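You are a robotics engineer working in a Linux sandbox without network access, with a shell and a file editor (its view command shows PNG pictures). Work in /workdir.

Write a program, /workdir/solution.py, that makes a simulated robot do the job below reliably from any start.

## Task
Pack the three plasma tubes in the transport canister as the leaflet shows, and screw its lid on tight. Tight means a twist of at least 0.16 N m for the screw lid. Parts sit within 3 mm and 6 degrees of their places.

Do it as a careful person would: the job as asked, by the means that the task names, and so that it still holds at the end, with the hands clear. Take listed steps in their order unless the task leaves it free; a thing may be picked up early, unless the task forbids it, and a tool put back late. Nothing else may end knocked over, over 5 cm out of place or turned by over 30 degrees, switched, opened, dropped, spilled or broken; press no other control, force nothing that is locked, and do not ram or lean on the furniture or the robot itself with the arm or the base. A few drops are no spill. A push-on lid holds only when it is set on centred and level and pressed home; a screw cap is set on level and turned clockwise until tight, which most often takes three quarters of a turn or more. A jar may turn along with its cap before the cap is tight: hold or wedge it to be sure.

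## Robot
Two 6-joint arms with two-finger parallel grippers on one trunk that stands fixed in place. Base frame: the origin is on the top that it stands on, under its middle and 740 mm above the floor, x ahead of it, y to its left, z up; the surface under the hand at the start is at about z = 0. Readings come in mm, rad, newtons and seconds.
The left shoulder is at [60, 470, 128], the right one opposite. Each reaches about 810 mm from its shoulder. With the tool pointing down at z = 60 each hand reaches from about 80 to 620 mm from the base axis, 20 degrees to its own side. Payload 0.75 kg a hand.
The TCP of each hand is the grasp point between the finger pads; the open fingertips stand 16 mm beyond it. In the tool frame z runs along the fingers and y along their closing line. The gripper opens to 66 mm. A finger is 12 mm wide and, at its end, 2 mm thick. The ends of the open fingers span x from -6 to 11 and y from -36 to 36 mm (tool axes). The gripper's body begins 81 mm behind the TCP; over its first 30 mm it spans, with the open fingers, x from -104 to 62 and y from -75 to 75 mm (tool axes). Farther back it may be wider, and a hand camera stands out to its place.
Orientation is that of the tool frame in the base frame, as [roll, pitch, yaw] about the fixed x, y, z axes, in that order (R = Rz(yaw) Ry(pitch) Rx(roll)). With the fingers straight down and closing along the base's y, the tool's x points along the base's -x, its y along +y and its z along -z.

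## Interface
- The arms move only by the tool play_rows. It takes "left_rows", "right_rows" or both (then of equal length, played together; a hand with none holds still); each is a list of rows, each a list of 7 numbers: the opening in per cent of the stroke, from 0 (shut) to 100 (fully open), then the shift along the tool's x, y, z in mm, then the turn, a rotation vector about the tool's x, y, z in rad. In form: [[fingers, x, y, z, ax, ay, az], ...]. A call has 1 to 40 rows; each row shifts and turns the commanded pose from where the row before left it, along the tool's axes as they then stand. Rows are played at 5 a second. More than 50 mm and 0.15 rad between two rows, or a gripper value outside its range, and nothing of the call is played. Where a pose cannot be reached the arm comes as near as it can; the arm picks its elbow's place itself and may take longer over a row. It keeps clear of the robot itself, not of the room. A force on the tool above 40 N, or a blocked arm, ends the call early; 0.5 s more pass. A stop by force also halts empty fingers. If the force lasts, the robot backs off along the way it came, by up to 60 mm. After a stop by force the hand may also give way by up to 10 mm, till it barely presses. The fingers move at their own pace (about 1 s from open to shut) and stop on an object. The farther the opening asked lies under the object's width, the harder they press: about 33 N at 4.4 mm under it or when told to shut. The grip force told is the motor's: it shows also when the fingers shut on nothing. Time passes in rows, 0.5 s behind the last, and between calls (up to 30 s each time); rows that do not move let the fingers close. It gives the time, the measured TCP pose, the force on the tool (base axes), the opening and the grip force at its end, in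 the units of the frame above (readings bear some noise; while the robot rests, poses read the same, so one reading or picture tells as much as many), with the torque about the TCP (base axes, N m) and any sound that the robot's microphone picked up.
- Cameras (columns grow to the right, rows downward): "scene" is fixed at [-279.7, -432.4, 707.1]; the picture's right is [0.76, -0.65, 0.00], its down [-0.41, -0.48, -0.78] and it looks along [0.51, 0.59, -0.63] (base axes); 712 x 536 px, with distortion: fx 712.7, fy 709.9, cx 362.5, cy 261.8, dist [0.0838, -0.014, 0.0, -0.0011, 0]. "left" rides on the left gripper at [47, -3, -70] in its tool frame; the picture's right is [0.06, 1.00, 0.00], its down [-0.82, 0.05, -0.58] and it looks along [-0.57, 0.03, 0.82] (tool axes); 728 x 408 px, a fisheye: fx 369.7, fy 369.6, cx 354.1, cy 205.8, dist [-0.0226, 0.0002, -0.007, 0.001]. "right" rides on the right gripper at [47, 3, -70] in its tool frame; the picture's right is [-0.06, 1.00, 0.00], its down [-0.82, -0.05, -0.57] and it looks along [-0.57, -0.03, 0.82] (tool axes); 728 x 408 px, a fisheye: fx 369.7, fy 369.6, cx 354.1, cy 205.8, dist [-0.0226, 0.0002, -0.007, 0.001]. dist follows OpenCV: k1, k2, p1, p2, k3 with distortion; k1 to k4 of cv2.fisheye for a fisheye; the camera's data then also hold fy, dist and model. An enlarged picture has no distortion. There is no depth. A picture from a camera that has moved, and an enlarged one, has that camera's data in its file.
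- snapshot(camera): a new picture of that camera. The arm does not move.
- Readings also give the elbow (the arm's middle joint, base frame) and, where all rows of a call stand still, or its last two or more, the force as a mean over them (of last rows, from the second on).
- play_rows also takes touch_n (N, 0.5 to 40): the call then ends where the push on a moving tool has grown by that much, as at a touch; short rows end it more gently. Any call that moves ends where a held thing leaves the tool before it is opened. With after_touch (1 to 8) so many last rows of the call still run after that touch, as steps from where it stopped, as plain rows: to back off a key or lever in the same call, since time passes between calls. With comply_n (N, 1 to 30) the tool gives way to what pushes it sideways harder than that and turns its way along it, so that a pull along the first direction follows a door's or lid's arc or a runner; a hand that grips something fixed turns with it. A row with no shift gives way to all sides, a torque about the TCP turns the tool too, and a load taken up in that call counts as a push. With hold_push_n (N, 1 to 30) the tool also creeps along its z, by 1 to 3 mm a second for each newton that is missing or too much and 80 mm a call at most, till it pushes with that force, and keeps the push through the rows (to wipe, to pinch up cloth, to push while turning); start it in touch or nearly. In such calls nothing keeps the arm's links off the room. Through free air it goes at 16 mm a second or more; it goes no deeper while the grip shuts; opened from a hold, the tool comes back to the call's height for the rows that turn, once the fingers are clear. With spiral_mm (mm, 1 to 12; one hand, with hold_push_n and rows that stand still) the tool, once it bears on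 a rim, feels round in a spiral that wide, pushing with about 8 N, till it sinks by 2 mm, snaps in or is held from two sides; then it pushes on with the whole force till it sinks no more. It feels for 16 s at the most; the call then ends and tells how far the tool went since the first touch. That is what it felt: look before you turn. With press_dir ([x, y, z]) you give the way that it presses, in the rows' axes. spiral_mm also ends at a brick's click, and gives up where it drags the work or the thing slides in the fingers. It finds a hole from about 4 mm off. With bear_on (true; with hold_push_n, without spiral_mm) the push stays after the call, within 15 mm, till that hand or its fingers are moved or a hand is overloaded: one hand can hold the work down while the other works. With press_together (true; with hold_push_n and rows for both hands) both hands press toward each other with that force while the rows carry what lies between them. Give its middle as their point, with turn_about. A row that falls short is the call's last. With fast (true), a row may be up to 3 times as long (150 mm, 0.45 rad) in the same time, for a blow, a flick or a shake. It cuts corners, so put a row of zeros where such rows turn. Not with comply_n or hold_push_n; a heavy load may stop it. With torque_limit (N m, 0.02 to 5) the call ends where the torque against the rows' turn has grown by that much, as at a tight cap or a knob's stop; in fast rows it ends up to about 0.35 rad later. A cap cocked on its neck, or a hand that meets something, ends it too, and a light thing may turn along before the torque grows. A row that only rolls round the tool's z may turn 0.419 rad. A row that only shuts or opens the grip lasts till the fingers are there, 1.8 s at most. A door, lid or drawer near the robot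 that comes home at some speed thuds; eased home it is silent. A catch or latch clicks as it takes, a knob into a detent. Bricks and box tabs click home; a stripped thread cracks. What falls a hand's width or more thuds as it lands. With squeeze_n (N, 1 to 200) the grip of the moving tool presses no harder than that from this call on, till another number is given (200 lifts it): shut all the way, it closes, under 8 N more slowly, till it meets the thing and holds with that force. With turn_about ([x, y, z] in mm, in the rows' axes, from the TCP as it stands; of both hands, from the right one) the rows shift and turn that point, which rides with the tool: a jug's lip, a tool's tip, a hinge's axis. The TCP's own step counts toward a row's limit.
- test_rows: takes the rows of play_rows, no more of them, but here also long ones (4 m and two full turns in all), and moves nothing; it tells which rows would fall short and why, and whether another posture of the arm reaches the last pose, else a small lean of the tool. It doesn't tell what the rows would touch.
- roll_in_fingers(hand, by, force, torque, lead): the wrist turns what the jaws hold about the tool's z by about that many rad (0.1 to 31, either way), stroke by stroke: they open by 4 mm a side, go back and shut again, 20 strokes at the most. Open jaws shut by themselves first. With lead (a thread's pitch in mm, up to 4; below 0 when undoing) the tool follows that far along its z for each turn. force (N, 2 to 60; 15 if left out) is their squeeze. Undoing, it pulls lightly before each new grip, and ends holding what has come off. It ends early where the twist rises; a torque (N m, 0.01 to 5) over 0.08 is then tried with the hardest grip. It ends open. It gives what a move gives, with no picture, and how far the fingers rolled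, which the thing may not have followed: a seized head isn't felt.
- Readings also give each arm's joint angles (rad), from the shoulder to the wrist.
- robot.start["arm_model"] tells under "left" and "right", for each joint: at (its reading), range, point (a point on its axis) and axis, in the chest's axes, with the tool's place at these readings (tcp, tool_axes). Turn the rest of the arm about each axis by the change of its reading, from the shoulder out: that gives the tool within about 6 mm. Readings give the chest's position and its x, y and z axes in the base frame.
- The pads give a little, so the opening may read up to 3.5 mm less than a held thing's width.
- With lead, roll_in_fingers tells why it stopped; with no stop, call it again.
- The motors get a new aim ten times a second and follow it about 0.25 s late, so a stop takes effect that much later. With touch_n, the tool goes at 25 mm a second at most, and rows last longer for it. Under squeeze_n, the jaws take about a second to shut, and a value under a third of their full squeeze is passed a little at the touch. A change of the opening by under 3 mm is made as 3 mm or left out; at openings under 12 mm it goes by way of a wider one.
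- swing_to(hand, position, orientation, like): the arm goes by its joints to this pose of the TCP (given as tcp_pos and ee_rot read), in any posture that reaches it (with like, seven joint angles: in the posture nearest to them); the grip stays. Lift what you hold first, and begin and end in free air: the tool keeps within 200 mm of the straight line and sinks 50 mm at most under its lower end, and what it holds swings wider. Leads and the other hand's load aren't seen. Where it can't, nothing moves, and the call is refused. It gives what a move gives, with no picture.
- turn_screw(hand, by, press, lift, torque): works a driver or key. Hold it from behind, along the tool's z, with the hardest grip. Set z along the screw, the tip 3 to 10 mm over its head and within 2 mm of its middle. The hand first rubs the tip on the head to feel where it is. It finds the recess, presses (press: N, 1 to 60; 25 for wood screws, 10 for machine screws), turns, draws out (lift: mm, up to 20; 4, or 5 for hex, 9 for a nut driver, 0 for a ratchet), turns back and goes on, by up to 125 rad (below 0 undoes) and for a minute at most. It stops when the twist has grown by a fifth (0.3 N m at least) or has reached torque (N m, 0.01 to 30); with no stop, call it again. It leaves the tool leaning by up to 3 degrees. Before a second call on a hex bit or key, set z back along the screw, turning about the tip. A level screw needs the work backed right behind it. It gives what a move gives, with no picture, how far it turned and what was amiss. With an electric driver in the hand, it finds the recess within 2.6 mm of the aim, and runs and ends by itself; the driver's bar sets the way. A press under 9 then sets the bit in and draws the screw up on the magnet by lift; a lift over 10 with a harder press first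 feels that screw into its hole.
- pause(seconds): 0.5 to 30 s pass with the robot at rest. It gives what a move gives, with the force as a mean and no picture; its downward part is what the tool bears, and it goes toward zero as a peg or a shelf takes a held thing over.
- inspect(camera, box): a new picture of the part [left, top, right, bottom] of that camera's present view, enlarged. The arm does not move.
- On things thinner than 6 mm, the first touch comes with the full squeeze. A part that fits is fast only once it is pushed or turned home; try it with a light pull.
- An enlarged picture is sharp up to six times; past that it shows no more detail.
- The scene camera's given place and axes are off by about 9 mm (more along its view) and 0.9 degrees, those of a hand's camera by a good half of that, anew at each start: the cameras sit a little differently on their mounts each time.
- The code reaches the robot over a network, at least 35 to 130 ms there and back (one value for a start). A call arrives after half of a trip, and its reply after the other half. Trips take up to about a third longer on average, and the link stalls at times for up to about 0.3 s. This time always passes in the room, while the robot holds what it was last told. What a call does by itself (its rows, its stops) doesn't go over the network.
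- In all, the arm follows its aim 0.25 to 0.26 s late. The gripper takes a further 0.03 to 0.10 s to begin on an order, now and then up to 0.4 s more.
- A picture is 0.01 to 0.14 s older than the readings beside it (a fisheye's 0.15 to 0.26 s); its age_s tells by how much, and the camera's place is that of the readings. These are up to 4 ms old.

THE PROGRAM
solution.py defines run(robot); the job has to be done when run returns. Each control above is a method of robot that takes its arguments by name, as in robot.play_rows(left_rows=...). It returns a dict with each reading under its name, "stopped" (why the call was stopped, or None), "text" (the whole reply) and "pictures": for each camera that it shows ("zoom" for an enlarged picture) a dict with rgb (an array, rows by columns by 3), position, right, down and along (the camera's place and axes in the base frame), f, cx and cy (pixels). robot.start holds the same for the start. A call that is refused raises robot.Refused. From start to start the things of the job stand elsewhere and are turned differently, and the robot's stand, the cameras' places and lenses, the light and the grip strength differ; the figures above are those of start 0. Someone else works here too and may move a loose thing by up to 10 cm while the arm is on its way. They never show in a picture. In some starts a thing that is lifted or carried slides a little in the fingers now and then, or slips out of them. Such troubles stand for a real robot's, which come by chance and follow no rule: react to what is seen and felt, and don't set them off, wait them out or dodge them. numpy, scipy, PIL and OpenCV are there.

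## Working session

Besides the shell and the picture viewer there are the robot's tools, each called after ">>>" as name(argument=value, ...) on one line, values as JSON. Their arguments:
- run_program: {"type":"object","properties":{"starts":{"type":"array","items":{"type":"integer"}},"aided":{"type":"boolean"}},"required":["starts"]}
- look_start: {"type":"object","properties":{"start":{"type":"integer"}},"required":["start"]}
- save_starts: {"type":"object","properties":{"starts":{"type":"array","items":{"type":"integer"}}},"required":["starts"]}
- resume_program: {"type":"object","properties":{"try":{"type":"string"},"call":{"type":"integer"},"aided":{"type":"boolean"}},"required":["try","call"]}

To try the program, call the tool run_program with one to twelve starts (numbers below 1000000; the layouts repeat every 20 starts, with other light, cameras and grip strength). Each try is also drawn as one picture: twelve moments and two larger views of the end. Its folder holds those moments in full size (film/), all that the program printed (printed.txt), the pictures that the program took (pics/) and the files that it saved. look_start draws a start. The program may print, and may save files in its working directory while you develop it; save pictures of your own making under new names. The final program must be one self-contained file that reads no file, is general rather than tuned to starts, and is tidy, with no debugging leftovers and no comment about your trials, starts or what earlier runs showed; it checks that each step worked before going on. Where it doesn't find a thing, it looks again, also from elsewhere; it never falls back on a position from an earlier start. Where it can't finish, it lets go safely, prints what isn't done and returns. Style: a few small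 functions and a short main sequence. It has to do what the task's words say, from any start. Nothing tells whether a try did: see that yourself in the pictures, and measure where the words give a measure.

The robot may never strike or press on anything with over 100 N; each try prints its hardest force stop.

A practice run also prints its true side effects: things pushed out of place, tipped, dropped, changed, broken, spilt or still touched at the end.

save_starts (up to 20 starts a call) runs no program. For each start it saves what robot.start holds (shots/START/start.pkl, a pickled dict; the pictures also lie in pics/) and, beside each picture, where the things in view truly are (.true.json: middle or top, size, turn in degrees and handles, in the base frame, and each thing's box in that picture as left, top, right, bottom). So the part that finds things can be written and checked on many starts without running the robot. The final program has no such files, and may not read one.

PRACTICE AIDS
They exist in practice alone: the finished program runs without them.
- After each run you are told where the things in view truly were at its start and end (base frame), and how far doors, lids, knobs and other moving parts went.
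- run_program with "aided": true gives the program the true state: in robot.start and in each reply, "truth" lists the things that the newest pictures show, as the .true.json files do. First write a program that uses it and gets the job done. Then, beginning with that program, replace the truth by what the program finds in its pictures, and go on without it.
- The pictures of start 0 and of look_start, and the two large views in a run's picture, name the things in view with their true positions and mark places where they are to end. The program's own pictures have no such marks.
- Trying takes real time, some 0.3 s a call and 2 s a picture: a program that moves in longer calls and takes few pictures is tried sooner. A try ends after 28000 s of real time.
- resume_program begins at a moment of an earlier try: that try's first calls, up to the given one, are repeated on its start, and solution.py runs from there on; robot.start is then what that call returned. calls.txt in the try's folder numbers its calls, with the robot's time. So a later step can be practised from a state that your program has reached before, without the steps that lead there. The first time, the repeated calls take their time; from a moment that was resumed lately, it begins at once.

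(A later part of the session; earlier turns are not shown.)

```bash
cd /workdir && cat dev/p1_geometry.py dev/p2_edges.py
```

```text
"""Pack pad, foam insert and three plasma tubes in the canister and screw its lid on.

Lengths are in mm, angles in rad. A pose is a 4 x 4 matrix in the base frame. Every part is
a cylinder whose outline is fitted to the edges in the pictures of the hand cameras.
"""
import itertools
from collections import namedtuple
from functools import partial

import cv2
import numpy as np
from numpy.linalg import inv, norm
from scipy.optimize import least_squares
from scipy.spatial.transform import Rotation

X, Y, Z = np.eye(3)
DEG = np.pi / 180


class Failed(Exception):
    """A step could not be done."""


class Missing(Failed):
    """A thing has been lost, or is not found."""


# ---------------------------------------------------------------- geometry

def unit(v):
    return v / np.maximum(norm(v, axis=-1, keepdims=True), 1e-12)


def angle(a, b):
    return np.arccos(np.clip(unit(a) @ unit(b), -1, 1))


def turn(vector):
    """Rotation matrix of a rotation vector."""
    return cv2.Rodrigues(np.array(vector, float))[0]


def turn_of(matrix):
    return Rotation.from_matrix(matrix).as_rotvec()


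def turn_onto(a, b):
    """The smallest rotation that takes direction a to direction b."""
    return turn(unit(np.cross(a, b + 1e-7 * np.array([1, 2, 3]))) * angle(a, b))


def pose(place=(0, 0, 0), axes=np.eye(3)):
    matrix = np.eye(4)
    matrix[:3, :3], matrix[:3, 3] = axes, place
    return matrix


def apply(frame, points):
    return np.asarray(points, float) @ frame[:3, :3].T + frame[:3, 3]


def shifted(frame, shift):
    return pose(frame[:3, 3] + shift, frame[:3, :3])


def spin(yaw):
    return pose(axes=turn(Z * yaw))


def downward(yaw, pitch=0.0):
    """Axes of a tool that points down; pitch swings its fingers toward its camera's side."""
    return turn(Z * yaw) @ np.diag([-1.0, 1, -1]) @ turn(Y * pitch)


def nudged(frame, x):
    """A pose shifted by x[:3] and turned by x[3:] degrees, in its own axes."""
    return frame @ pose(x[:3], turn(x[3:] * DEG))


def around(angles):
    """Directions in the x-y plane."""
    return np.stack([np.cos(angles), np.sin(angles), np.zeros_like(angles)], -1)


def grid(reach, step, heights=(0,)):
    """Shifts on a square grid, at some heights."""
    along = np.arange(-reach, reach + 0.1, step)
    return np.stack(np.meshgrid(along, along, heights), -1).reshape(-1, 3)


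def realigned(old, new):
    """A round part's new pose, with its old turn about its own axis."""
    return pose(new[:3, 3], turn_onto(old[:3, 2], new[:3, 2]) @ old[:3, :3])


# ---------------------------------------------------------------- arm model

SIDES = {"left": -1, "right": 1}
UPPER_ARM, FOREARM, HAND, ELBOW_BEND = 305.9, 300.0, 199.75, 0.196
JOINT_LOW = np.array([-3.0, -1.7, 0.52, -2.9, -1.7, -2.95])
JOINT_HIGH = np.array([3.0, 1.15, 2.95, 2.9, 2.1, 2.95])
STIFFNESS = np.array([43, 265, 227, 10, 37, 10.0])        # of the joints, in N m to a rad
FRICTION = 1e-3 * np.array([[-2, -37, -14.5, -3.7, -2.5, -3], [2.8, -2.5, -1.2, 3, 5.6, 3.6]])
STROKE = 66.0
TIP = 16.0                                 # the fingertips' place along the tool's z
PAD_X = 3.5                                # the middle of the finger pads along the tool's x
FLANGE = np.array([[0, 0, 1.0], [0, 1, 0], [-1, 0, 0]])


def shoulder(side):
    return np.array([60, -470 * side, 128.0])


def tool_pose(side, q):
    """Forward kinematics of the six joints."""
    waist = turn(Z * side * q[0])
    fore = waist @ turn(Y * (q[1] + q[2] - np.pi / 2))
    axes = fore @ turn(X * side * q[3]) @ turn(Y * q[4]) @ turn(X * side * q[5]) @ FLANGE
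    upper = waist @ turn(Y * (q[1] + ELBOW_BEND))
    return pose(shoulder(side) + UPPER_ARM * upper[:, 2] + FOREARM * fore[:, 0] + HAND * axes[:, 2], axes)


def joints_for(side, frame, bend=1):
    """Inverse kinematics, with the elbow up and the wrist bent down (1) or up (-1)."""
    wrist = frame[:3, 3] - HAND * frame[:3, 2] - shoulder(side)
    wrist *= min(1, 600 / norm(wrist))
    heading, out, span = np.arctan2(wrist[1], wrist[0]), np.hypot(*wrist[:2]), norm(wrist)
    cosine = (UPPER_ARM ** 2 + span ** 2 - FOREARM ** 2) / (2 * UPPER_ARM * span)
    lean = np.arctan2(out, wrist[2]) - np.arccos(np.clip(cosine, -1, 1))
    dip = np.arctan2(UPPER_ARM * np.cos(lean) - wrist[2], out - UPPER_ARM * np.sin(lean))
    m = (turn(Z * heading) @ turn(Y * dip)).T @ frame[:3, :3] @ FLANGE.T
    return np.array([side * heading, lean - ELBOW_BEND, dip + np.pi / 2 - lean + ELBOW_BEND,
                     side * np.arctan2(bend * m[1, 0], -bend * m[2, 0]), bend * np.arccos(np.clip(m[0, 0], -1, 1)),
                     side * np.arctan2(bend * m[0, 1], bend * m[0, 2])])


def friction(q):
    """By how much a joint's command has to lead it to turn it back (first row) or on (second row)."""
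    out = UPPER_ARM * np.sin(q[1] + ELBOW_BEND) + FOREARM * np.sin(q[1] + q[2])
    return FRICTION - np.outer([8.8e-5, 2.4e-5], np.eye(6)[1]) * (out - 400)     # the shoulder's grows with its load


def slack(q):
    """How far the joints are from their limits, from a straight wrist, and the hand from the forearm."""
    return min(*(q - JOINT_LOW), *(JOINT_HIGH - q), abs(q[4]) - 0.3, max(1.85 - q[4], 2.3 - abs(q[5])))


def camera_mount(side):
    """The hand camera's given pose in the tool frame."""
    along = unit(np.array([-0.574, -0.034 * side, 0.818]))
    down = unit(np.cross(along, [-0.0596 * side, 0.9982, 0]))
    return pose([47.2, 2.9 * side, -69.7 + 0.25 * side], np.c_[np.cross(down, along), down, along])


# ---------------------------------------------------------------- edge fitting

BRIGHT = np.array([1, 1, 1]) / 3          # tints: weights on the logarithms of red, green, blue
DARK = -BRIGHT
YELLOW = np.array([-1.2, 2.2, -1.0])
ORANGE = np.array([1.0, -0.6, -0.4])
PURPLE = np.array([0.6, -1.2, 0.6])
TAN = np.array([1.0, 0, -1.0])
ANY = np.zeros(3)                         # an edge between any two colours

Edges = namedtuple("Edges", "points normals tints")
Fit = namedtuple("Fit", "pose share visible")


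class View:
    """An undistorted picture, the camera's pose, and the pixels that the hand hides."""

    def __init__(self, picture, camera):
        self.rgb = cv2.GaussianBlur(picture["rgb"].astype(np.float32), (0, 0), 1.0)
        self.f, self.middle = picture["f"], np.array([picture["cx"], picture["cy"]])
        self.eye, self.axes = camera[:3, 3], camera[:3, :3]
        self.size = np.array(self.rgb.shape[1::-1])
        self.hidden = np.zeros(self.rgb.shape[:2], np.uint8)

    def project(self, points):
        p = (points - self.eye) @ self.axes
        return p[..., :2] / np.maximum(p[..., 2:], 1.0) * self.f + self.middle

    def ray(self, pixel):
        pixel = (np.asarray(pixel, float) - self.middle) / self.f
        return unit(np.concatenate([pixel, np.ones_like(pixel[..., :1])], -1) @ self.axes.T)

    def scale(self, point):
        """Pixels to the mm near a point."""
        return self.f / max((point - self.eye) @ self.axes[:, 2], 20.0)

    def hide(self, points, grow=4):
        ahead = points[(points - self.eye) @ self.axes[:, 2] > 10]
        if len(ahead):
            hull = cv2.convexHull(np.clip(self.project(ahead), -2e4, 2e4).astype(np.int32))
            cv2.fillConvexPoly(self.hidden, hull, 1)
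            cv2.polylines(self.hidden, [hull], True, 1, 2 * grow)

    def shows(self, pixels):
        inside = np.all((pixels > 2) & (pixels < self.size - 3), -1)
        u, v = np.moveaxis(np.clip(pixels, 0, self.size - 1).astype(int), -1, 0)
        return inside & (self.hidden[v, u] == 0)

    def colours(self, pixels):
        """Colours at an n x m array of pixels."""
        return cv2.remap(self.rgb, pixels.astype(np.float32), None, cv2.INTER_LINEAR,
                         borderMode=cv2.BORDER_REPLICATE)

    def tint_at(self, points, tint):
        """A tint's strength at an n x m array of points; not a number where they are hidden."""
        pixels = self.project(points)
        return np.where(self.shows(pixels), shades(self.colours(pixels)) @ tint, np.nan)


def shades(rgb):
    return np.log(rgb + 12)


def edges(eye, points, tangents, inward, tint):
    """Edge points with the outward normals of their planes of sight; the tint lies inward."""
    normals = unit(np.cross(points - eye, tangents))
    normals *= -np.sign(np.sum(normals * inward, -1, keepdims=True))
    return Edges(points, normals, np.tile(tint, (len(points), 1)))


def joined(*lists):
    return Edges(*map(np.vstack, zip(*lists)))


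def only(model, keep):
    return Edges(*(values[keep] for values in model))


def line(eye, a, b, inward, tint, count):
    return edges(eye, np.linspace(a, b, count), b - a, inward, tint)


def circle(eye, centre, radius, tint, count):
    out = around(np.arange(count) * 2 * np.pi / count)
    return edges(eye, centre + radius * out, np.cross(Z, out), -out, tint)


def near_side(eye, model):
    """Which points on a cylinder round the z axis have their wall turned toward the eye."""
    return np.sum((eye - model.points)[:, :2] * model.points[:, :2], 1) > 0


def surface(profile, count=72):
    """Points on the solid of revolution of a list of (radius, height)."""
    out = around(np.arange(count) * 2 * np.pi / count)
    return np.vstack([radius * out + height * Z for radius, height in profile])


def outline(eye, profile, tint, count):
    """Evenly spaced points on the silhouette of a convex solid of revolution."""
    points = surface(profile)
    middle = points.mean(0)
    seen = (points - eye) @ turn_onto(Z, middle - eye)
    flat = seen[:, :2] / np.maximum(seen[:, 2:], 1.0)
    hull = cv2.convexHull(flat.astype(np.float32), returnPoints=False)[:, 0]
    hull = np.r_[hull, hull[0]]
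    along = np.r_[0, np.cumsum(norm(np.diff(flat[hull], axis=0), axis=1))] + 1e-9 * np.arange(len(hull))
    index = np.interp((np.arange(count) + 0.5) / count * along[-1], along, np.arange(len(hull)))
    first, second = points[hull[index.astype(int)]], points[hull[index.astype(int) + 1]]
    samples = first + index[:, None] % 1 * (second - first)
    return edges(eye, samples, second - first, middle - samples, tint)


def falls(model, change):
    """How much each edge point's tint falls off, given changes of colour with the points last but one."""
    return np.where(model.tints.any(1), np.sum(change * model.tints, -1), np.abs(change).mean(-1))


def search(view, model, reach):
    """For each edge point, how far along its normal its tint falls off most, in pixels."""
    pixels, across = view.project(model.points), unit((model.normals @ view.axes)[:, :2])
    steps = np.arange(-np.ceil(reach) - 4, np.ceil(reach) + 4.1, 0.5)
    track = pixels[:, None] + across[:, None] * steps[:, None]
    rgb = view.colours(track)
    change, steps = shades(rgb[:, :-8]) - shades(rgb[:, 8:]), steps[4:-4]
    fall = falls(model, change.swapaxes(0, 1)).T * view.shows(track[:, 4:-4])
    best = np.argmax(fall * np.exp(-0.5 * (steps / reach) ** 2), 1)
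    slope = norm(rgb[:, 2:-6] - rgb[:, 6:-2], axis=-1)
    weight = slope ** 4 * (np.abs(steps - steps[best, None]) <= 2) + 1e-9
    clear = fall[np.arange(len(best)), best] > 0.05
    return weight @ steps / weight.sum(1), across, clear & view.shows(pixels)


def fit(view, model, guess, shift, tilt, spin=10.0):
    """Adjust a pose, known to so many mm and degrees, till the edges model(eye) lie on the picture's.

    Gives it with the share of the visible edge points that match and the share that is visible.
    """
    spread, x = np.array([shift, shift, shift, tilt, tilt, spin], float), np.zeros(6)
    scale = view.scale(guess[:3, 3])
    reach, close = np.clip(shift * scale, 3, 40), max(1.5, 0.4 * scale)
    for width in np.r_[np.geomspace(reach, close + 1, int(2 + 2 * np.log2(reach))), close + 1]:
        frame = nudged(guess, x)
        local = model(apply(inv(frame), view.eye))
        placed = Edges(apply(frame, local.points), local.normals @ frame[:3, :3].T, local.tints)
        miss, across, good = search(view, placed, width)
        pixels, step = view.project(placed.points), np.zeros(6)
        slopes = np.array([np.sum((view.project(apply(nudged(guess, x + dx), local.points)) - pixels) * across, 1)
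                           for dx in 0.01 * np.eye(6)]).T / 0.01
        for tolerance in (width, width / 2, width / 3, width / 3):
            weight = good / (1 + ((miss - slopes @ step) / tolerance) ** 2) ** 2 / (1 + width / 3) ** 2
            step = np.linalg.solve(slopes.T * weight @ slopes + np.diag(spread ** -2),
                                   slopes.T @ (weight * miss) - x / spread ** 2)
        x = x + step
    matched, visible = good / (1 + ((miss - slopes @ step) / close) ** 4), view.shows(pixels)
    return Fit(nudged(guess, x), matched.sum() / max(visible.sum(), 1), visible.mean())


def best_shift(view, model, guess, shifts, width=1.5):
    """The guess, shifted to where the model's tints fall off most within so many mm, and how much."""
    local = model(apply(inv(guess), view.eye))
    across = unit((local.normals @ guess[:3, :3].T @ view.axes)[:, :2]) * width * view.scale(guess[:3, 3])
    pixels = view.project(apply(guess, local.points) + shifts[:, None])
    change = shades(view.colours(pixels - across)) - shades(view.colours(pixels + across))
    scores = np.mean(np.tanh(3 * falls(local, change)) * view.shows(pixels), 1)
    return shifted(guess, shifts[np.argmax(scores)]), scores.max()


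def likeliest(scored, count):
    """The best few of some poses with scores."""
    return [guess for guess, _ in sorted(scored, key=lambda pair: -pair[1])[:count]]
```

```bash
cd /workdir && cat dev/p3_parts.py dev/p4_find.py
```

```text
# ---------------------------------------------------------------- the parts

class Part(namedtuple("Part", "name radius half profile tint details depth squeeze")):
    """A round part. Its origin is its middle, and its z axis points to the end that belongs on top.

    The profile is that of its tinted piece. It is gripped depth mm below its top with squeeze newtons.
    """

    def edges(self, eye):
        return joined(outline(eye, self.profile, self.tint, 90), *self.details(eye))

    def hull(self, frame):
        return apply(frame, surface([(self.radius, -self.half), (self.radius, self.half)], 24))

    def foot(self, frame):
        """The height of its lowest point."""
        return self.hull(frame)[:, 2].min()

    @property
    def size(self):
        return np.hypot(self.radius, self.half)

    @property
    def opening(self):
        return min(2 * self.radius + 14, STROKE)

    @property
    def patch(self):
        """The middle of its tinted piece, along its axis."""
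        return (self.profile[0][1] + self.profile[-1][1]) / 2


def rounded(radius, top, bevel):
    return [(radius - bevel * (1 - np.cos(a)), top - bevel * (1 - np.sin(a))) for a in np.linspace(0, np.pi / 2, 4)]


def canister_details(eye):
    return [circle(eye, 30 * Z, 23.5, DARK, 70)]


def pad_details(eye):
    shoulder_line = circle(eye, 6.5 * np.sign(eye[2]) * Z, 22.45, ANY, 50)
    return [only(shoulder_line, near_side(eye, shoulder_line))]


def foam_holes(eye):
    return [circle(eye, (hole - 0.5 * Z) * [1, 1, np.sign(eye[2])], 6.75, DARK, 16) for hole in HOLES]


def foam_details(eye):
    return foam_holes(eye) if abs(eye[2]) - 25 > 0.4 * norm(eye) else []


def tube_details(eye, low):
    body = outline(eye, [(6.5, 23)] + [(r, -z) for r, z in rounded(6.5, 40.5, 6.5)], ANY, 90)
    body.tints[body.points[:, 2] < -18] = TAN
    return [only(body, (body.points[:, 2] > low) & (body.points[:, 2] < 14))]


def lid_details(eye):
    return [circle(eye, -28.5 * Z, 27.2, DARK, 40)] if eye[2] < -29.5 - 0.3 * norm(eye) else []


HOLES = 12 * around(np.arange(3) * 2 * np.pi / 3) + 25 * Z
CAP = [(7, 23.5), (7.8, 24.5)] + rounded(7.8, 40.5, 2)
CANISTER = Part("canister", 26.5, 31, [(26.5, -31), (26.5, 31)], ANY, canister_details, 20, 20)
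PAD = Part("pad", 22.5, 8, [(21, -8), (22.45, -6.5), (22.45, 6.5), (21, 8)], YELLOW, pad_details, 9.5, 5)
FOAM = Part("foam insert", 22.5, 25, [(22.45, -25), (22.45, 25)], DARK, foam_details, 12, 8)
TUBE = Part("tube", 8, 40.5, CAP, 0.6 * PURPLE + 0.35 * DARK, partial(tube_details, low=-41), 14, 12)
RACKED_TUBE = TUBE._replace(details=partial(tube_details, low=-10))
LID = Part("lid", 30, 29.5, [(29.7, -29.5), (30, -29)] + rounded(30, 29.5, 3.5), ORANGE, lid_details, 24, 200)

# Heights of the middles of the packed parts, and of the lid when set on and when screwed down.
PAD_HOME, FOAM_HOME, TUBE_HOME, LID_SET_ON, LID_HOME = 12.0, 45.0, 60.5, 86.0, 79.7
THREAD = 0.52                              # mm of travel to a rad


# ---------------------------------------------------------------- finding parts in a picture

def leaning(tilt, count):
    """Axes that lean by so many degrees, all round."""
    return list(around(np.arange(count) * 2 * np.pi / count) * np.sin(tilt * DEG) + Z * np.cos(tilt * DEG))


# A way for a part to lie about: its possible axes, the height of its tinted piece, and how that looks from
# above: at a height (level), a tint is stronger on one circle (inner) than on another (outer).
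# A part that is perched lies on the canister.
Lie = namedtuple("Lie", "part axes height level tint inner outer perched", defaults=[False])
STANDING = [Z] + leaning(11, 6) + leaning(22, 10)
LOOSE_CANISTER = Lie(CANISTER, [Z], 31, 62, BRIGHT, 25, 20.5)
LOOSE_PAD = Lie(PAD, STANDING + leaning(33, 12), 17, 20, YELLOW, 12, 33)
LOOSE_FOAM = Lie(FOAM, STANDING + leaning(90, 30)[:15], 27, 30, DARK, 15, 40)
LOOSE_LID = Lie(LID, STANDING + leaning(90, 30)[:15], 35, 35, ORANGE, 18, 52)
STANDING_TUBE = Lie(RACKED_TUBE, [Z], 80, 80, PURPLE, 3, 17)
FALLEN_TUBE = Lie(TUBE, leaning(90, 48), 12, 12, PURPLE, 3, 17)
PAD_ON_RIM = LOOSE_PAD._replace(height=66, level=70, perched=True)
FOAM_ON_RIM = LOOSE_FOAM._replace(axes=STANDING, height=80, level=84, perched=True)
TUBE_ON_FOAM = STANDING_TUBE._replace(height=142, level=142, perched=True)
LID_ON_TUBES = LOOSE_LID._replace(axes=STANDING, height=115, level=115, perched=True)
LID_ON_CANISTER = LOOSE_LID._replace(axes=[Z], height=83, level=83, perched=True)
RING = around(np.arange(8) * np.pi / 4)
TABLE = np.moveaxis(np.mgrid[-70:370:2.0, -480:480:2.0, 0:1][..., 0], 0, -1)


def spots(view, lie):
    """Places where the picture looks as if a part lay there, the likeliest first."""
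    score, places = 0, TABLE + lie.level * Z
    for out in around(np.arange(16) * np.pi / 8):
        inner, outer = (view.tint_at(places + radius * out, lie.tint) for radius in (lie.inner, lie.outer))
        score += np.nan_to_num(np.tanh(2 * (inner - outer))) / 16
    score = cv2.GaussianBlur(score, (0, 0), abs(lie.outer - lie.inner) / 10)
    peaks = (score > 0.25) & (score == cv2.dilate(score, np.ones((21, 21)))) & (places[..., 0] < 350)
    return (TABLE + lie.height * Z)[peaks][np.argsort(-score[peaks])]


def boards(view):
    """Where the table is covered by the tan boards. What lies in a shadow is bluer as well as darker."""
    tan = view.tint_at(TABLE + 10 * Z, TAN + 0.3 * DARK)
    covered = np.nan_to_num(tan - np.nanmedian(tan[20:150, 80:400])) > 0.09
    covered = cv2.morphologyEx(covered.astype(np.uint8), cv2.MORPH_OPEN, np.ones((7, 7), np.uint8))
    return cv2.dilate(covered, np.ones((5, 5), np.uint8)) > 0


def purple_caps(view, foam):
    """How purple the picture is over each hole of the foam, where a packed tube has its cap."""
    caps = HOLES[:, None] + 6 * RING + (TUBE_HOME + TUBE.half - FOAM_HOME - FOAM.half) * Z
    return np.nan_to_num(view.tint_at(apply(foam, caps), PURPLE)).mean(1)


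def spun(view, foam, filled=0):
    """The foam's pose, turned till its free holes lie on dark spots and the filled ones under purple ones."""
    holes = (HOLES[:, None] + 4.5 * RING) * [1, 1, np.sign(apply(inv(foam), view.eye)[2])]

    def score(frame):
        dark = np.nan_to_num(view.tint_at(apply(frame, holes), DARK) + 5).mean(1)
        return dark[filled:].sum() / max(3 - filled, 1) + purple_caps(view, frame)[:filled].sum()
    return max((foam @ spin(a * DEG) for a in (range(-180, 180, 2) if filled else range(-60, 60, 2))), key=score)


def packed_edges(eye, filled):
    """The edges of the foam's free holes, and of the caps over its filled ones."""
    middles = HOLES[:filled] + (TUBE_HOME - FOAM_HOME - FOAM.half) * Z
    caps = [outline(eye - middle, CAP, TUBE.tint, 30) for middle in middles]
    caps = [cap._replace(points=cap.points + middle) for cap, middle in zip(caps, middles)]
    return joined(*caps, *foam_holes(eye)[filled:])


def flipped(frame):
    return frame @ pose(axes=turn(X * np.pi))


def refine(view, part, guess, shift=3, tilt=5):
    """Fit a part's outline and then its details."""
    if part is FOAM:
        bare = partial(outline, profile=part.profile, tint=part.tint, count=90)
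        guess, shift, tilt = spun(view, fit(view, bare, guess, shift, tilt).pose), 2, 3
    return fit(view, part.edges, guess, shift, tilt)


def scan(view, lie, spot, reach):
    """The likeliest pose of a part that lies within reach of a spot."""
    part = lie.part
    model = partial(outline, profile=part.profile, tint=part.tint, count=60) if part in (FOAM, LID) else part.edges
    guesses = [best_shift(view, model, pose(spot - axis * part.patch, turn_onto(Z, axis)), grid(reach, 2))
               for axis in lie.axes]
    return max((refine(view, part, guess, 4, 8) for guess in likeliest(guesses, 5)), key=lambda found: found.share).pose


def pad_tilt(view, found):
    """The pad's outline fits more than one tilt; the edge of its face tells them apart."""
    def with_face(eye):
        return joined(PAD.edges(eye), circle(eye, PAD.half * np.sign(eye[2]) * Z, 21.1, ANY, 70))
    place = found.pose[:3, 3]
    axes = [found.pose[:3, 2]] + [turn_onto(Z, view.eye - place) @ axis for axis in leaning(12, 8) + leaning(26, 8)]
    fits = [fit(view, PAD.edges, pose(place, turn_onto(Z, axis)), 2, 6) for axis in axes]
    return max(fits, key=lambda rough: fit(view, with_face, rough.pose, 0.3, 3).share)


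def right_way_up(view, part, found):
    """Tell the lid's open end from its top; of pad and foam, either end may be on top."""
    def merit(lid):                        # it tells more if the mouth's inner edge matches too
        return lid.share + 0.13 * len(lid_details(apply(inv(lid.pose), view.eye))) + 0.03 * (lid is found)
    if part is LID:
        return max(found, refine(view, part, flipped(found.pose)), key=merit)
    if part is PAD:
        found = pad_tilt(view, found)
    if part in (PAD, FOAM) and found.pose[2, 2] < 0:
        return found._replace(pose=flipped(found.pose))
    return found
```

```bash
cd /workdir && cat dev/p5_arm.py
```

```text
# ---------------------------------------------------------------- arms

def finger_corners(gap, side):
    """The tip's near, far and outer corner and a point on the inner and the outer edge."""
    corners = np.array([[9, -0.1, TIP], [-0.9, -0.1, TIP], [9.1, 1.45, TIP], [-10.3, 2.5, -10], [14, 13.8, -10]])
    return (corners + Y * gap / 2) * [1, side, 1]


def finger_edges(eye, gap):
    lists = []
    for side in (1, -1):
        near, far, outer, inner_edge, outer_edge = finger_corners(gap, side)
        lists += [line(eye, 0.85 * near + 0.15 * far, 0.9 * far + 0.1 * near, side * Y, DARK, 10),
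                  line(eye, 0.95 * far + 0.05 * inner_edge, inner_edge, side * Y, DARK, 12),
                  line(eye, 0.95 * outer + 0.05 * outer_edge, outer_edge, -side * Y - X, DARK, 12)]
    return joined(*lists)


def finger_hull(gap, side):
    near, far, outer, inner_edge, outer_edge = finger_corners(gap, side)
    return np.array([near, far, outer, far + 2.6 * (inner_edge - far), outer + 2.4 * (outer_edge - outer)])


def loft(*sections):
    """Points that fill a body given by its sections: z, the least and most x, the least and most y."""
    slices = [row for a, b in zip(sections, sections[1:]) for row in np.linspace(a, b, abs(a[0] - b[0]) // 8 + 2)]
    return np.array([[x, y, z] for z, x0, x1, y0, y1 in slices
                     for x in np.linspace(x0, x1, int(x1 - x0) // 10 + 2)
                     for y in np.linspace(y0, y1, int(y1 - y0) // 12 + 2)])


FINGER = loft((16, -1, 9, 0, 3), (-10, -10, 14, 2, 14), (-50, -28, 28, 0, 26), (-81, -28, 28, 0, 26))
BODY = np.vstack([loft((-81, -30, 30, -75, 75), (-100, -30, 30, -75, 75)),
                  loft((-95, -102, -30, -21, 21), (-116, -111, -30, -21, 21), (-134, -73, -70, -21, 21)),
                  loft((-66, 40, 56, -18, 18), (-82, 30, 68, -18, 18), (-100, 30, 60, -18, 18)),
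                  surface([(34, -z) for z in range(110, 201, 15)], 12)])


def hand_points(gap):
    finger = FINGER + Y * gap / 2
    return np.vstack([finger, finger * [1, -1, 1], BODY])


def holding(part, pitch=0.0):
    """A part's pose in the tool frame: gripped from its top, or across its middle (a tube: its cap) at a pitch."""
    axes = downward(0, pitch).T
    if pitch == 0:
        return pose([PAD_X, 0, TIP - part.depth + part.half], axes)
    return pose(np.array([PAD_X, 0, TIP - min(0.5 * part.radius, 0.3 * part.half)]) - axes[:, 2] * part.patch, axes)


def squashed_foam(eye, closing, gap):
    """The outline of the foam when the fingers press it flat along their closing line."""
    scale = np.eye(3) + (gap / (2 * FOAM.radius) - 1) * np.outer(closing, closing)
    model = outline(inv(scale) @ eye, FOAM.profile, FOAM.tint, 120)
    return Edges(model.points @ scale, unit(model.normals @ inv(scale)), model.tints)


def find_in_fingers(view, part, tool, held, gap):
    """Fit a part that may have slid in the fingers or swung about their closing line."""
    model = partial(squashed_foam, closing=held[1, :3], gap=gap) if part is FOAM else part.edges
    pads, guesses = pose([PAD_X, 0, TIP - 6]), [tool @ held]
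    swung = [tool @ nudged(pads, np.r_[0, 0, 0, 0, swing, 0]) @ inv(pads) @ held for swing in range(-36, 37, 3)]
    for reach in 5, 12:
        shifts = np.mgrid[-reach:reach:0.5, 0:1, -reach:2 * reach].reshape(3, -1).T @ tool[:3, :3].T
        guesses += likeliest([best_shift(view, model, guess, shifts, 0.8) for guess in swung], 4)
    fits = [fit(view, model, guess, 1.5, 3, 1) for guess in guesses]
    return max(fits, key=lambda found: found.share - norm((found.pose - tool @ held)[:3, 3]) / 200)


class Arm:
    """One arm with its load, and what has been learnt about its joint offsets, friction and camera."""

    def __init__(self, robot, name):
        self.robot, self.name, self.side = robot, name, SIDES[name]
        self.offsets = np.zeros(6)
        self.mount = camera_mount(self.side)
        self.drag = np.zeros((2, 6))       # what the joints' friction has beyond its usual values
        self.opening = STROKE
        self.load = self.held = None
        self.attempts = 0                  # to bring the load in with the present grip
        self.note(robot.start)
        self.aim, self.adrift = self.q.copy(), True      # the commanded joints, and whether they are a guess

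    def note(self, reply):
        axes = Rotation.from_euler("xyz", reply[self.name + "_ee_rot"]).as_matrix()
        self.bend = 1 if reply[self.name + "_joint angles"][5] > 0 else -1
        self.q = joints_for(self.side, pose(reply[self.name + "_tcp_pos"], axes), self.bend)
        self.gap = reply[self.name + "_finger_gap"]
        self.torque = reply[self.name + "_wrist_torque"][2]

    def call(self, control, **arguments):
        """Use a control of the robot and note its readings. Fails if it is cut short or the load is lost."""
        try:
            reply = control(**arguments)
        except self.robot.Refused as refusal:
            raise Failed(f"the {self.name} arm refused: {refusal}") from None
        self.note(reply)
        stopped = reply["stopped"] or "out of reach" in reply["text"]
        if stopped:
            self.aim, self.adrift = self.q.copy(), True
            self.note(self.robot.pause(seconds=2))
        if self.load and self.gap < self.load.part.radius:
            lost, self.load = self.load, None
            raise Missing(f"the {lost.part.name} has left the fingers")
        if stopped:
            raise Failed(f"the {self.name} arm was stopped")

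    def pose(self, q=None):
        return tool_pose(self.side, (self.q if q is None else q) + self.offsets)

    def joints(self, frame, bend=None):
        return joints_for(self.side, frame, bend or self.bend) - self.offsets

    def heading(self, place):
        """The direction from the shoulder to a place."""
        return np.arctan2(*(place - shoulder(self.side))[1::-1])

    def load_pose(self):
        return self.pose() @ self.held

    # ---- moving

    def play(self, rows, **options):
        """Play rows, then rest."""
        rows = [[100 * self.opening / STROKE, *map(float, row)] for row in [*rows, *np.zeros((4, 6))]]
        for first in range(0, len(rows), 40):
            self.call(self.robot.play_rows, **{self.name + "_rows": rows[first:first + 40]}, **options)

    def rows_to(self, aim):
        """Rows that take the commanded joints to these values."""
        for count in itertools.count(2):
            frames = [tool_pose(self.side, q) for q in np.linspace(self.aim, aim, count)]
            steps = [inv(a) @ b for a, b in zip(frames, frames[1:])]
            rows = [np.r_[step[:3, 3], turn_of(step[:3, :3])] for step in steps]
            if all(norm(row[:3]) < 45 and norm(row[3:]) < 0.135 for row in rows):
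                self.aim = aim
                return rows

    def drive(self, path, free=True):
        """Go through joint values, leading each joint's command by what its friction takes."""
        rows, last, way = [], self.q.copy(), np.zeros(6)
        for q in np.clip(path, JOINT_LOW, JOINT_HIGH):
            moving, (back, on) = np.abs(q - last) > 0.001, friction(q) + self.drag
            way, last = np.where(moving, q - last, way), np.where(moving, q, last)
            rows += self.rows_to(np.where(moving, q + np.where(way > 0, on, back), self.aim))
        self.play(rows)
        if free and not self.adrift:
            self.drag += 0.15 * np.clip(last - self.q, -0.01, 0.01) * [way < 0, way > 0]

    def swing(self, q):
        """Command joint values outright."""
        frame, self.adrift = tool_pose(self.side, q), False
        self.call(self.robot.swing_to, hand=self.name, position=frame[:3, 3].tolist(), like=np.insert(q, 2, 0).tolist(),
                  orientation=Rotation.from_matrix(frame[:3, :3]).as_euler("xyz").tolist())
        self.aim = q

    def sweep(self, goal):
        """Go straight to joint values. Rows cannot lead through a straight wrist, so that bit is swung."""
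        start = self.q.copy()
        if start[4] * goal[4] < 0:
            near, far = (start + (goal - start) * np.clip((bent - start[4]) / (goal[4] - start[4]), 0, 1)
                         for bent in (0.3 * self.bend, -0.3 * self.bend))
            self.sweep(near)
            self.swing(far)
            start = far
        self.drive(np.linspace(start, goal, int(np.abs((goal - start) * [2, 2, 2, 1, 1, 1]).max() / 0.12) + 2)[1:])
        if self.adrift:
            self.swing(self.aim)

    def move(self, goal, step=25.0, free=True):
        """Go to a pose in a straight line. It is not free if the hand may touch something."""
        start = self.pose()
        swing, shift = turn_of(start[:3, :3].T @ goal[:3, :3]), goal[:3, 3] - start[:3, 3]
        count = int(max(norm(shift) / step, norm(swing) / 0.1)) + 1
        self.drive([self.joints(pose(start[:3, 3] + t * shift, start[:3, :3] @ turn(t * swing)))
                    for t in np.arange(1, count + 1) / count], free)

    def settle(self, goal):
        """Move to a pose and correct what the soft joints leave."""
        for tolerance in 0.7, 0.7, 0.8, 0.8, 1, 1, 1.5, 3:
            self.move(goal)
            if norm((self.pose() - goal)[:3, 3] * [1, 1, 0.5]) < tolerance:
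                return
        raise Failed(f"the {self.name} hand does not get to its place")

    def descend(self, goal):
        """Go down to a pose in short stages; gives False as soon as something holds the hand up."""
        drop = max((self.pose() - goal)[2, 3], 1)
        for above in np.linspace(drop, 0, int(drop / 9) + 2)[1:]:
            self.move(shifted(goal, above * Z), 4, free=False)
            if (self.pose() - goal)[2, 3] > above + max(4, drop / 5):
                return False
        return True

    def press(self, frames, force):
        """Go through poses while pushing down: the soft joints are aimed beyond them by what gives the force."""
        levers = np.array([(self.pose(self.q + dq) - self.pose())[2, 3] for dq in 1e-5 * np.eye(6)]) / 1e-2
        extra, (back, on) = -force * levers / STIFFNESS, friction(self.q) + self.drag
        lead = (back + on) / 2
        if force:
            lead[1:3] = np.where(extra > 0, on, back)[1:3]
        self.adrift = True
        self.play([row for frame in frames for row in self.rows_to(self.joints(frame) + lead + extra)])

    def relax(self):
        self.press([self.pose()], 0)

    def roll_to(self, joint):
        """Roll the wrist alone."""
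        self.play(self.rows_to(np.r_[self.aim[:5], joint]))

    def grip(self, squeeze):
        self.opening = 0.0
        self.play([], squeeze_n=squeeze)

    def open(self, opening=STROKE):
        self.load, self.opening = None, opening
        if abs(self.gap - opening) > 2:
            self.play([])

    # ---- looking

    def picture(self, centre, radius):
        """An enlarged picture of a ball given in the tool frame."""
        lens = self.robot.start["pictures"][self.name]
        p = apply(inv(self.mount), centre)
        u, v = np.array([lens["cx"], lens["cy"]]) + lens["f"] * angle(p, Z) * unit(p[:2])
        half = max(lens["f"] * np.arctan(radius / norm(p)), 55)
        height, width = lens["rgb"].shape[:2]
        u, v = np.clip(u, 0, width), np.clip(v, 0, height)
        tall = max(min(0.6 * half, v, height - v), 16)
        box = [max(u - half, 0), max(v - tall, 0), min(u + half, width), min(v + tall, height)]
        return self.robot.inspect(camera=self.name, box=[int(b) for b in box])["pictures"]["zoom"]

    def look(self, centre, radius):
        """A view of a ball given in the base frame."""
        picture = self.picture(apply(inv(self.pose()), centre), radius)
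        view = View(picture, self.pose() @ self.mount)
        for side in (1, -1):
            view.hide(apply(self.pose(), finger_hull(self.gap, side)))
        return view

    def find_mount(self):
        """Find where the camera sits from where it sees the open fingers."""
        given = camera_mount(self.side)
        view = View(self.picture(np.array([0, 0, 12.0]), 52), given)
        model = partial(finger_edges, gap=self.gap)
        shifts = np.mgrid[-11:11.1, -11:11.1, -18:18.1:2].reshape(3, -1).T @ view.axes.T
        found = fit(view, model, best_shift(view, model, pose(), shifts, 0.8)[0], 2, 0.1, 0.3)
        if found.share < 0.7:
            raise Failed(f"the {self.name} camera does not see its fingers")
        self.mount = inv(found.pose) @ given

    def calibrate(self, sightings):
        """Find the joint offsets that make sightings (joints, canister in the tool frame) agree; gives its pose."""
        def unknowns(x):
            return x[:6] * DEG, nudged(pose(Z * TIP), np.r_[0, 0, 0, x[9:]]) @ pose(-Z * TIP)

        def misfit(x):
            offsets, twist = unknowns(x)
            seen = np.array([tool_pose(self.side, q + offsets) @ twist @ held for q, held in sightings])
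            return np.r_[x[:6] / [1, 0.7, 0.7, 3, 2.5, 1.5], (x[8] - CANISTER.half) / 1.5, x[9:] / 0.4,
                         (seen[:, :3, 3] - x[6:9]).ravel() / 0.4, seen[:, :2, 2].ravel() / (0.2 * DEG)]
        best = least_squares(misfit, np.zeros(12))
        if np.abs(best.fun[10:]).max() > 6:
            raise Failed("the views of the canister do not agree")
        self.offsets, twist = unknowns(best.x)
        return pose(best.x[6:9]), twist
```

```bash
cd /workdir && cat dev/p6_bench.py
```

```text
# ---------------------------------------------------------------- the bench: what lies where, and room to move

Solid = namedtuple("Solid", "pose radius half")
Plan = namedtuple("Plan", "cost frames bend")
YAWS = np.arange(24) * np.pi / 12
SAFE_HEIGHT = 118.0                        # over everything on the table but the lid on the canister
BOARD_HEIGHT = 14.0
VANTAGES = [(80, 230, 0, -0.2), (110, 90, 0, -0.1), (190, 300, np.pi / 2, -0.3), (200, 150, 0, 0.15)]
REACH = 525.0                              # from a shoulder, for a tool that points down over the canister


def post(low, high, radius):
    low, high = np.array(low, float), np.array(high, float)
    return Solid(pose((low + high) / 2, turn_onto(Z, high - low)), radius, norm(high - low) / 2)


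STAND = [post([0, 0, 0], [0, 0, 80], 46), post([-15, 0, 80], [-130, 0, 440], 32)]
STAND += [post([60, y, 0], [60, y, top], radius) for y in (470, -470) for radius, top in ((105, 22), (66, 175))]


def gap_to(solid, points):
    local = apply(inv(solid.pose), points)
    return np.maximum(norm(local[..., :2], axis=-1) - solid.radius, np.abs(local[..., 2]) - solid.half)


def corners(solid):
    return apply(solid.pose, surface([(solid.radius, z) for z in np.linspace(-solid.half, solid.half, 9)], 24))


def gap_to_robot(points):
    """How far points are from the room that the arms leave round their feet and the stand."""
    feet = [norm(points - [60, y, 30], axis=1).min() - 120 for y in (470, -470)]
    return min(*feet, *(gap_to(solid, points).min() - 10 for solid in STAND[:2]))


def gap_to_leaflet(points):
    """How far points are before the slope on which the leaflet can stand at the nearest."""
    return np.min(0.8 * (235 - points[:, 0]) + 0.6 * points[:, 2])


def in_reach(places, margin=0.0):
    """Whether both hands can work over the canister at these places, clear of the stand and the leaflet."""
    far = np.max([norm((places - shoulder(side))[..., :2], axis=-1) for side in (1, -1)], 0)
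    return (far < REACH - margin) & (places[..., 0] > 100 + margin) & (places[..., 0] < 220 - margin)


class Thing:
    """A part of the job: the ways in which it may lie about, and its pose while that is known."""

    def __init__(self, side, *lies):
        self.side, self.lies, self.lie, self.pose = side, lies, lies[0], None

    @property
    def part(self):
        return self.lie.part

    @property
    def place(self):
        return self.pose[:3, 3]

    def note(self, frame):
        """Note a pose that was seen. What can only stand upright is taken to do so; a fallen tube lies on the table."""
        patch = self.part.patch * Z
        self.pose = pose(apply(frame, patch) - patch) if len(self.lie.axes) == 1 else frame
        if self.lie is FALLEN_TUBE:
            self.pose = shifted(frame, max(TUBE.radius - apply(frame, patch)[2], 0) * Z)


class Bench:
    """The arms and the things on the table."""

    def __init__(self, robot):
        self.left, self.right = Arm(robot, "left"), Arm(robot, "right")
        self.canister, self.lid = Thing(1, LOOSE_CANISTER), Thing(1, LOOSE_LID, LID_ON_CANISTER, LID_ON_TUBES)
        self.pad, self.foam = Thing(-1, LOOSE_PAD, PAD_ON_RIM), Thing(-1, LOOSE_FOAM, FOAM_ON_RIM)
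        self.tubes = [Thing(-1, STANDING_TUBE, FALLEN_TUBE, TUBE_ON_FOAM) for _ in range(3)]
        self.things = [self.canister, *self.tubes, self.pad, self.foam, self.lid]
        self.rack, self.covered = [], np.zeros(TABLE.shape[:2], bool)
        self.packed, self.holes = [], pose()
        self.visited, self.shunned = pose(), []    # the last pose gone to, and those after which a step failed

    def arms(self, side):
        """Both arms, the one on that side first."""
        return [self.left, self.right][::-1 if side > 0 else 1]

    def holder(self, thing):
        """The arm that holds a thing, if one does."""
        return next((arm for arm in self.arms(1) if arm.load is thing), None)

    def filled(self):
        """How many of the foam's holes hold a tube."""
        return sum(tube in self.packed for tube in self.tubes)

    def contents(self, canister):
        """What stands out of the canister when it has that pose."""
        if self.foam not in self.packed or canister is None:
            return []
        rim = canister[:3, 3] + CANISTER.half * Z
        return [post(rim, rim + 8 * Z, 22.5)] + [post(rim, rim + 39 * Z, 20)] * (self.filled() > 0)

    def solids(self, but=None, rack=True):
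        """What is in the way, apart from a thing that is being dealt with."""
        things = [Solid(thing.pose, thing.part.radius, thing.part.half) for thing in self.things
                  if thing.pose is not None and thing is not but]
        return things + self.contents(self.canister.pose) * (but is not self.canister) + self.rack * rack + STAND

    # ---- room

    def floor(self, points):
        """The height of the table or a board under points."""
        i, j = np.moveaxis(np.clip((points - TABLE[0, 0])[..., :2] / 2, 0, np.array(TABLE.shape[:2]) - 1), -1, 0)
        return BOARD_HEIGHT * self.covered[i.astype(int), j.astype(int)]

    def rate(self, arm, frames, bend, opening, but):
        """The cost of working in these poses: it grows near joint limits, other things and earlier failures."""
        joints = np.array([arm.joints(frame, bend) for frame in frames])
        ease = min(map(slack, joints))
        if ease < 0 or np.abs(joints - joints[0]).max() > 1.5:
            return np.inf
        points = np.vstack([apply(frame, hand_points(opening)) for frame in frames])
        room = min((gap_to(solid, points).min() for solid in self.solids(but)
                    if gap_to(solid, frames[0][:3, 3]) < 220), default=np.inf)
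        room = min(room, gap_to_robot(points))
        if min(room, points[:, 2].min()) < -1:
            return np.inf
        return (4 * np.exp(-room / 5) + min(np.exp(-(points[:, 2] - self.floor(points)).min() / 3), 4)
                + min(np.exp(-gap_to_leaflet(points) / 15), 4) + np.exp(-ease / 0.15)
                + 0.1 * np.abs(joints[0] - arm.q)[3:].sum() + (bend < 0)
                + sum(np.exp(-norm((frames[0] - old) * [1, 1, 1, 0.015]) / 0.6) for old in self.shunned))

    def choose(self, arm, options, opening, but=None):
        """The cheapest of some options, each a list of poses that belong together."""
        return min((Plan(self.rate(arm, frames, bend, opening, but), frames, bend)
                    for frames in options for bend in (1, -1)), key=lambda plan: plan.cost)

    def free_place(self, thing, near, allowed):
        """The nearest of the allowed places where a thing can stand on the bare table."""
        room = 2 * np.minimum(cv2.distanceTransform((~self.covered).astype(np.uint8), cv2.DIST_L2, 5), 100)
        for solid in self.solids(thing):
            room = np.minimum(room, gap_to(solid, TABLE + 20 * Z) - 25)
        cost = norm((TABLE - near)[..., :2], axis=-1) + 10 * np.maximum(thing.part.size + 4 - room, 0)
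        return TABLE[allowed][np.argmin(cost[allowed])]

    # ---- travelling

    def travel(self, arm, goal, bend=1):
        """Go to a pose by a way on which the hand and its load pass over everything and round the stand."""
        points = np.vstack([hand_points(arm.gap)[::3]] + ([arm.load.part.hull(arm.held)] if arm.load else []))
        safe = max([SAFE_HEIGHT] + [solid.pose[2, 3] + solid.half + 10 for solid in self.solids()[:-len(STAND)]])
        routes = []
        for height, detour in itertools.product(range(130, 330, 10), (0, 0.15, 0.3)):
            ends = [shifted(frame, Z * max(height - frame[2, 3], 0)) for frame in (arm.pose(), goal)]
            first, last = arm.joints(ends[0]), arm.joints(ends[1], bend)
            path = np.linspace(first, last, 20) - detour * np.eye(6)[0]
            swept = np.vstack([apply(arm.pose(q), points) for q in path])
            room = min(swept[:, 2].min() - safe, gap_to_leaflet(swept), gap_to_robot(swept) - 5)
            routes.append((min(room, 0) - height / 50 - 10 * detour, ends[0], [path[0], path[-1]] * (detour > 0) + [last]))
        _, above, stations = max(routes, key=lambda route: route[0])
        if norm(above - arm.pose()) > 1:
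            arm.move(above)
        for joints in stations:
            arm.sweep(joints)
        if norm((goal - arm.pose())[:3, 3]) > 5:
            arm.move(goal)

    def park(self, arm):
        goal = pose([190, -380 * arm.side, 240], downward(0))
        if norm(goal - arm.pose()) > 30:
            self.travel(arm, goal)

    def go(self, arm, goal, bend=1):
        """Travel, with the other arm out of the way."""
        self.visited = goal
        self.park(self.arms(-arm.side)[0])
        self.travel(arm, goal, bend)

    def go_best(self, arm, options, opening, purpose, but=None):
        """Go to the first pose of the best option, and give all its poses."""
        plan = self.choose(arm, options, opening, but)
        if plan.cost == np.inf:
            raise Failed(f"the {arm.name} hand has no room to {purpose}")
        self.go(arm, plan.frames[0], plan.bend)
        return plan.frames

    # ---- looking

    def look(self, arm, centre, radius, but=None):
        """A view of a ball, without what the load and nearer things hide of it."""
        view = arm.look(centre, radius)
        for solid in self.solids(but):
            if norm((solid.pose[:3, 3] - view.eye)[:2]) < norm((centre - view.eye)[:2]) and gap_to(solid, centre) > 15:
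                view.hide(corners(solid))
        if arm.load:
            view.hide(arm.load.part.hull(arm.load_pose()))
        return view

    def locate(self, view, thing, part, guess, reach):
        """Fit a thing's edges within reach of a guess, but for those that its contents hide."""
        fits, hidden = [], view.hidden
        for height in range(-12, 13, 4):
            view.hidden = hidden.copy()
            start, _ = best_shift(view, part.edges, guess, grid(reach, 1.5, (height,)))
            for solid in self.contents(start) if thing is self.canister else []:
                view.hide(corners(solid))
            fits.append(refine(view, part, start))
        found = max(fits, key=lambda found: found.share - abs((found.pose - guess)[2, 3]) / 200)
        return right_way_up(view, part, found)

    def track(self, arm, thing, reach=20):
        """Look at a thing that is about where it was, and note its pose. Fails if it is not there."""
        view = self.look(arm, thing.place, thing.part.size + reach, thing)
        found = self.locate(view, thing, thing.part, thing.pose, reach)
        if found.share < 0.6 or found.visible < 0.35:
            thing.pose = None
            raise Failed(f"the {thing.part.name} is not where it was")
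        thing.note(found.pose)
        return found.pose

    def examine(self, arm, thing, lie, spot, yaws, reach=24):
        """Take a closer look at a spot, and note the thing's pose if it lies there."""
        options = [[viewpoint(spot, yaw, pitch)] for yaw in yaws for pitch in (0, -0.3)]
        plan = self.choose(arm, options, STROKE)
        if plan.cost < np.inf:
            self.go(arm, plan.frames[0], plan.bend)
            view = self.look(arm, spot, lie.part.size + reach, thing)
            found = self.locate(view, thing, lie.part, scan(view, lie, spot, reach), 12)
            patch = apply(found.pose, lie.part.patch * Z)
            alone = lie.perched or all(gap_to(solid, patch) > 0 for solid in self.solids(rack=False))
            if alone and found.share > 0.75 and found.visible > 0.45 and abs(patch[2] - lie.height) < 0.7 * reach:
                thing.lie = lie
                thing.note(found.pose)

    def overview(self, arm, vantage):
        x, y, yaw, pitch = vantage
        self.go(arm, pose([x, -y * arm.side, 250], downward(yaw * arm.side, pitch)))
        arm.open()
        return arm.look(np.array([150, -0.8 * y * arm.side, 0]), 330)

    def hide_known(self, view):
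        for solid in self.solids(rack=False):
            view.hide(corners(solid), 2)

    def likely_spots(self, view, lie):
        if lie.perched and self.canister.pose is not None:
            return [self.canister.place * [1, 1, 0] + lie.height * Z]
        self.hide_known(view)
        return spots(view, lie)

    def find(self, things, arms=None, reach=24):
        """Search the table with an empty hand, from one vantage point after the other."""
        things = [thing for thing in things if not self.holder(thing)]
        if not things:
            return
        for number, vantage in enumerate(VANTAGES):
            for arm in [arm for arm in arms or self.arms(things[0].side) if not arm.load]:
                if all(thing.pose is not None for thing in things):
                    return
                view = self.overview(arm, vantage)
                for thing, lie in [(thing, lie) for thing in things for lie in thing.lies]:
                    for spot in self.likely_spots(view, lie)[:2 + number] if thing.pose is None else []:
                        yaws = arm.heading(spot) + arm.side * (-0.6, 0.6, -1.8, 1.8)[number] + np.array([-0.6, 0, 0.6])
                        if thing.pose is None:
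                            self.examine(arm, thing, lie, spot, yaws, reach)
        missing = [thing.part.name for thing in things if thing.pose is None]
        if missing:
            raise Missing("not found: " + ", ".join(missing))


def viewpoint(place, yaw, pitch, height=150):
    """A pose of the tool from which its camera sees a place well."""
    axes = downward(yaw, pitch)
    start = place + 30 * axes[:, 0]
    return pose(start + axes[:, 2] * (max(height, place[2] + 75) - start[2]) / axes[2, 2], axes)
```

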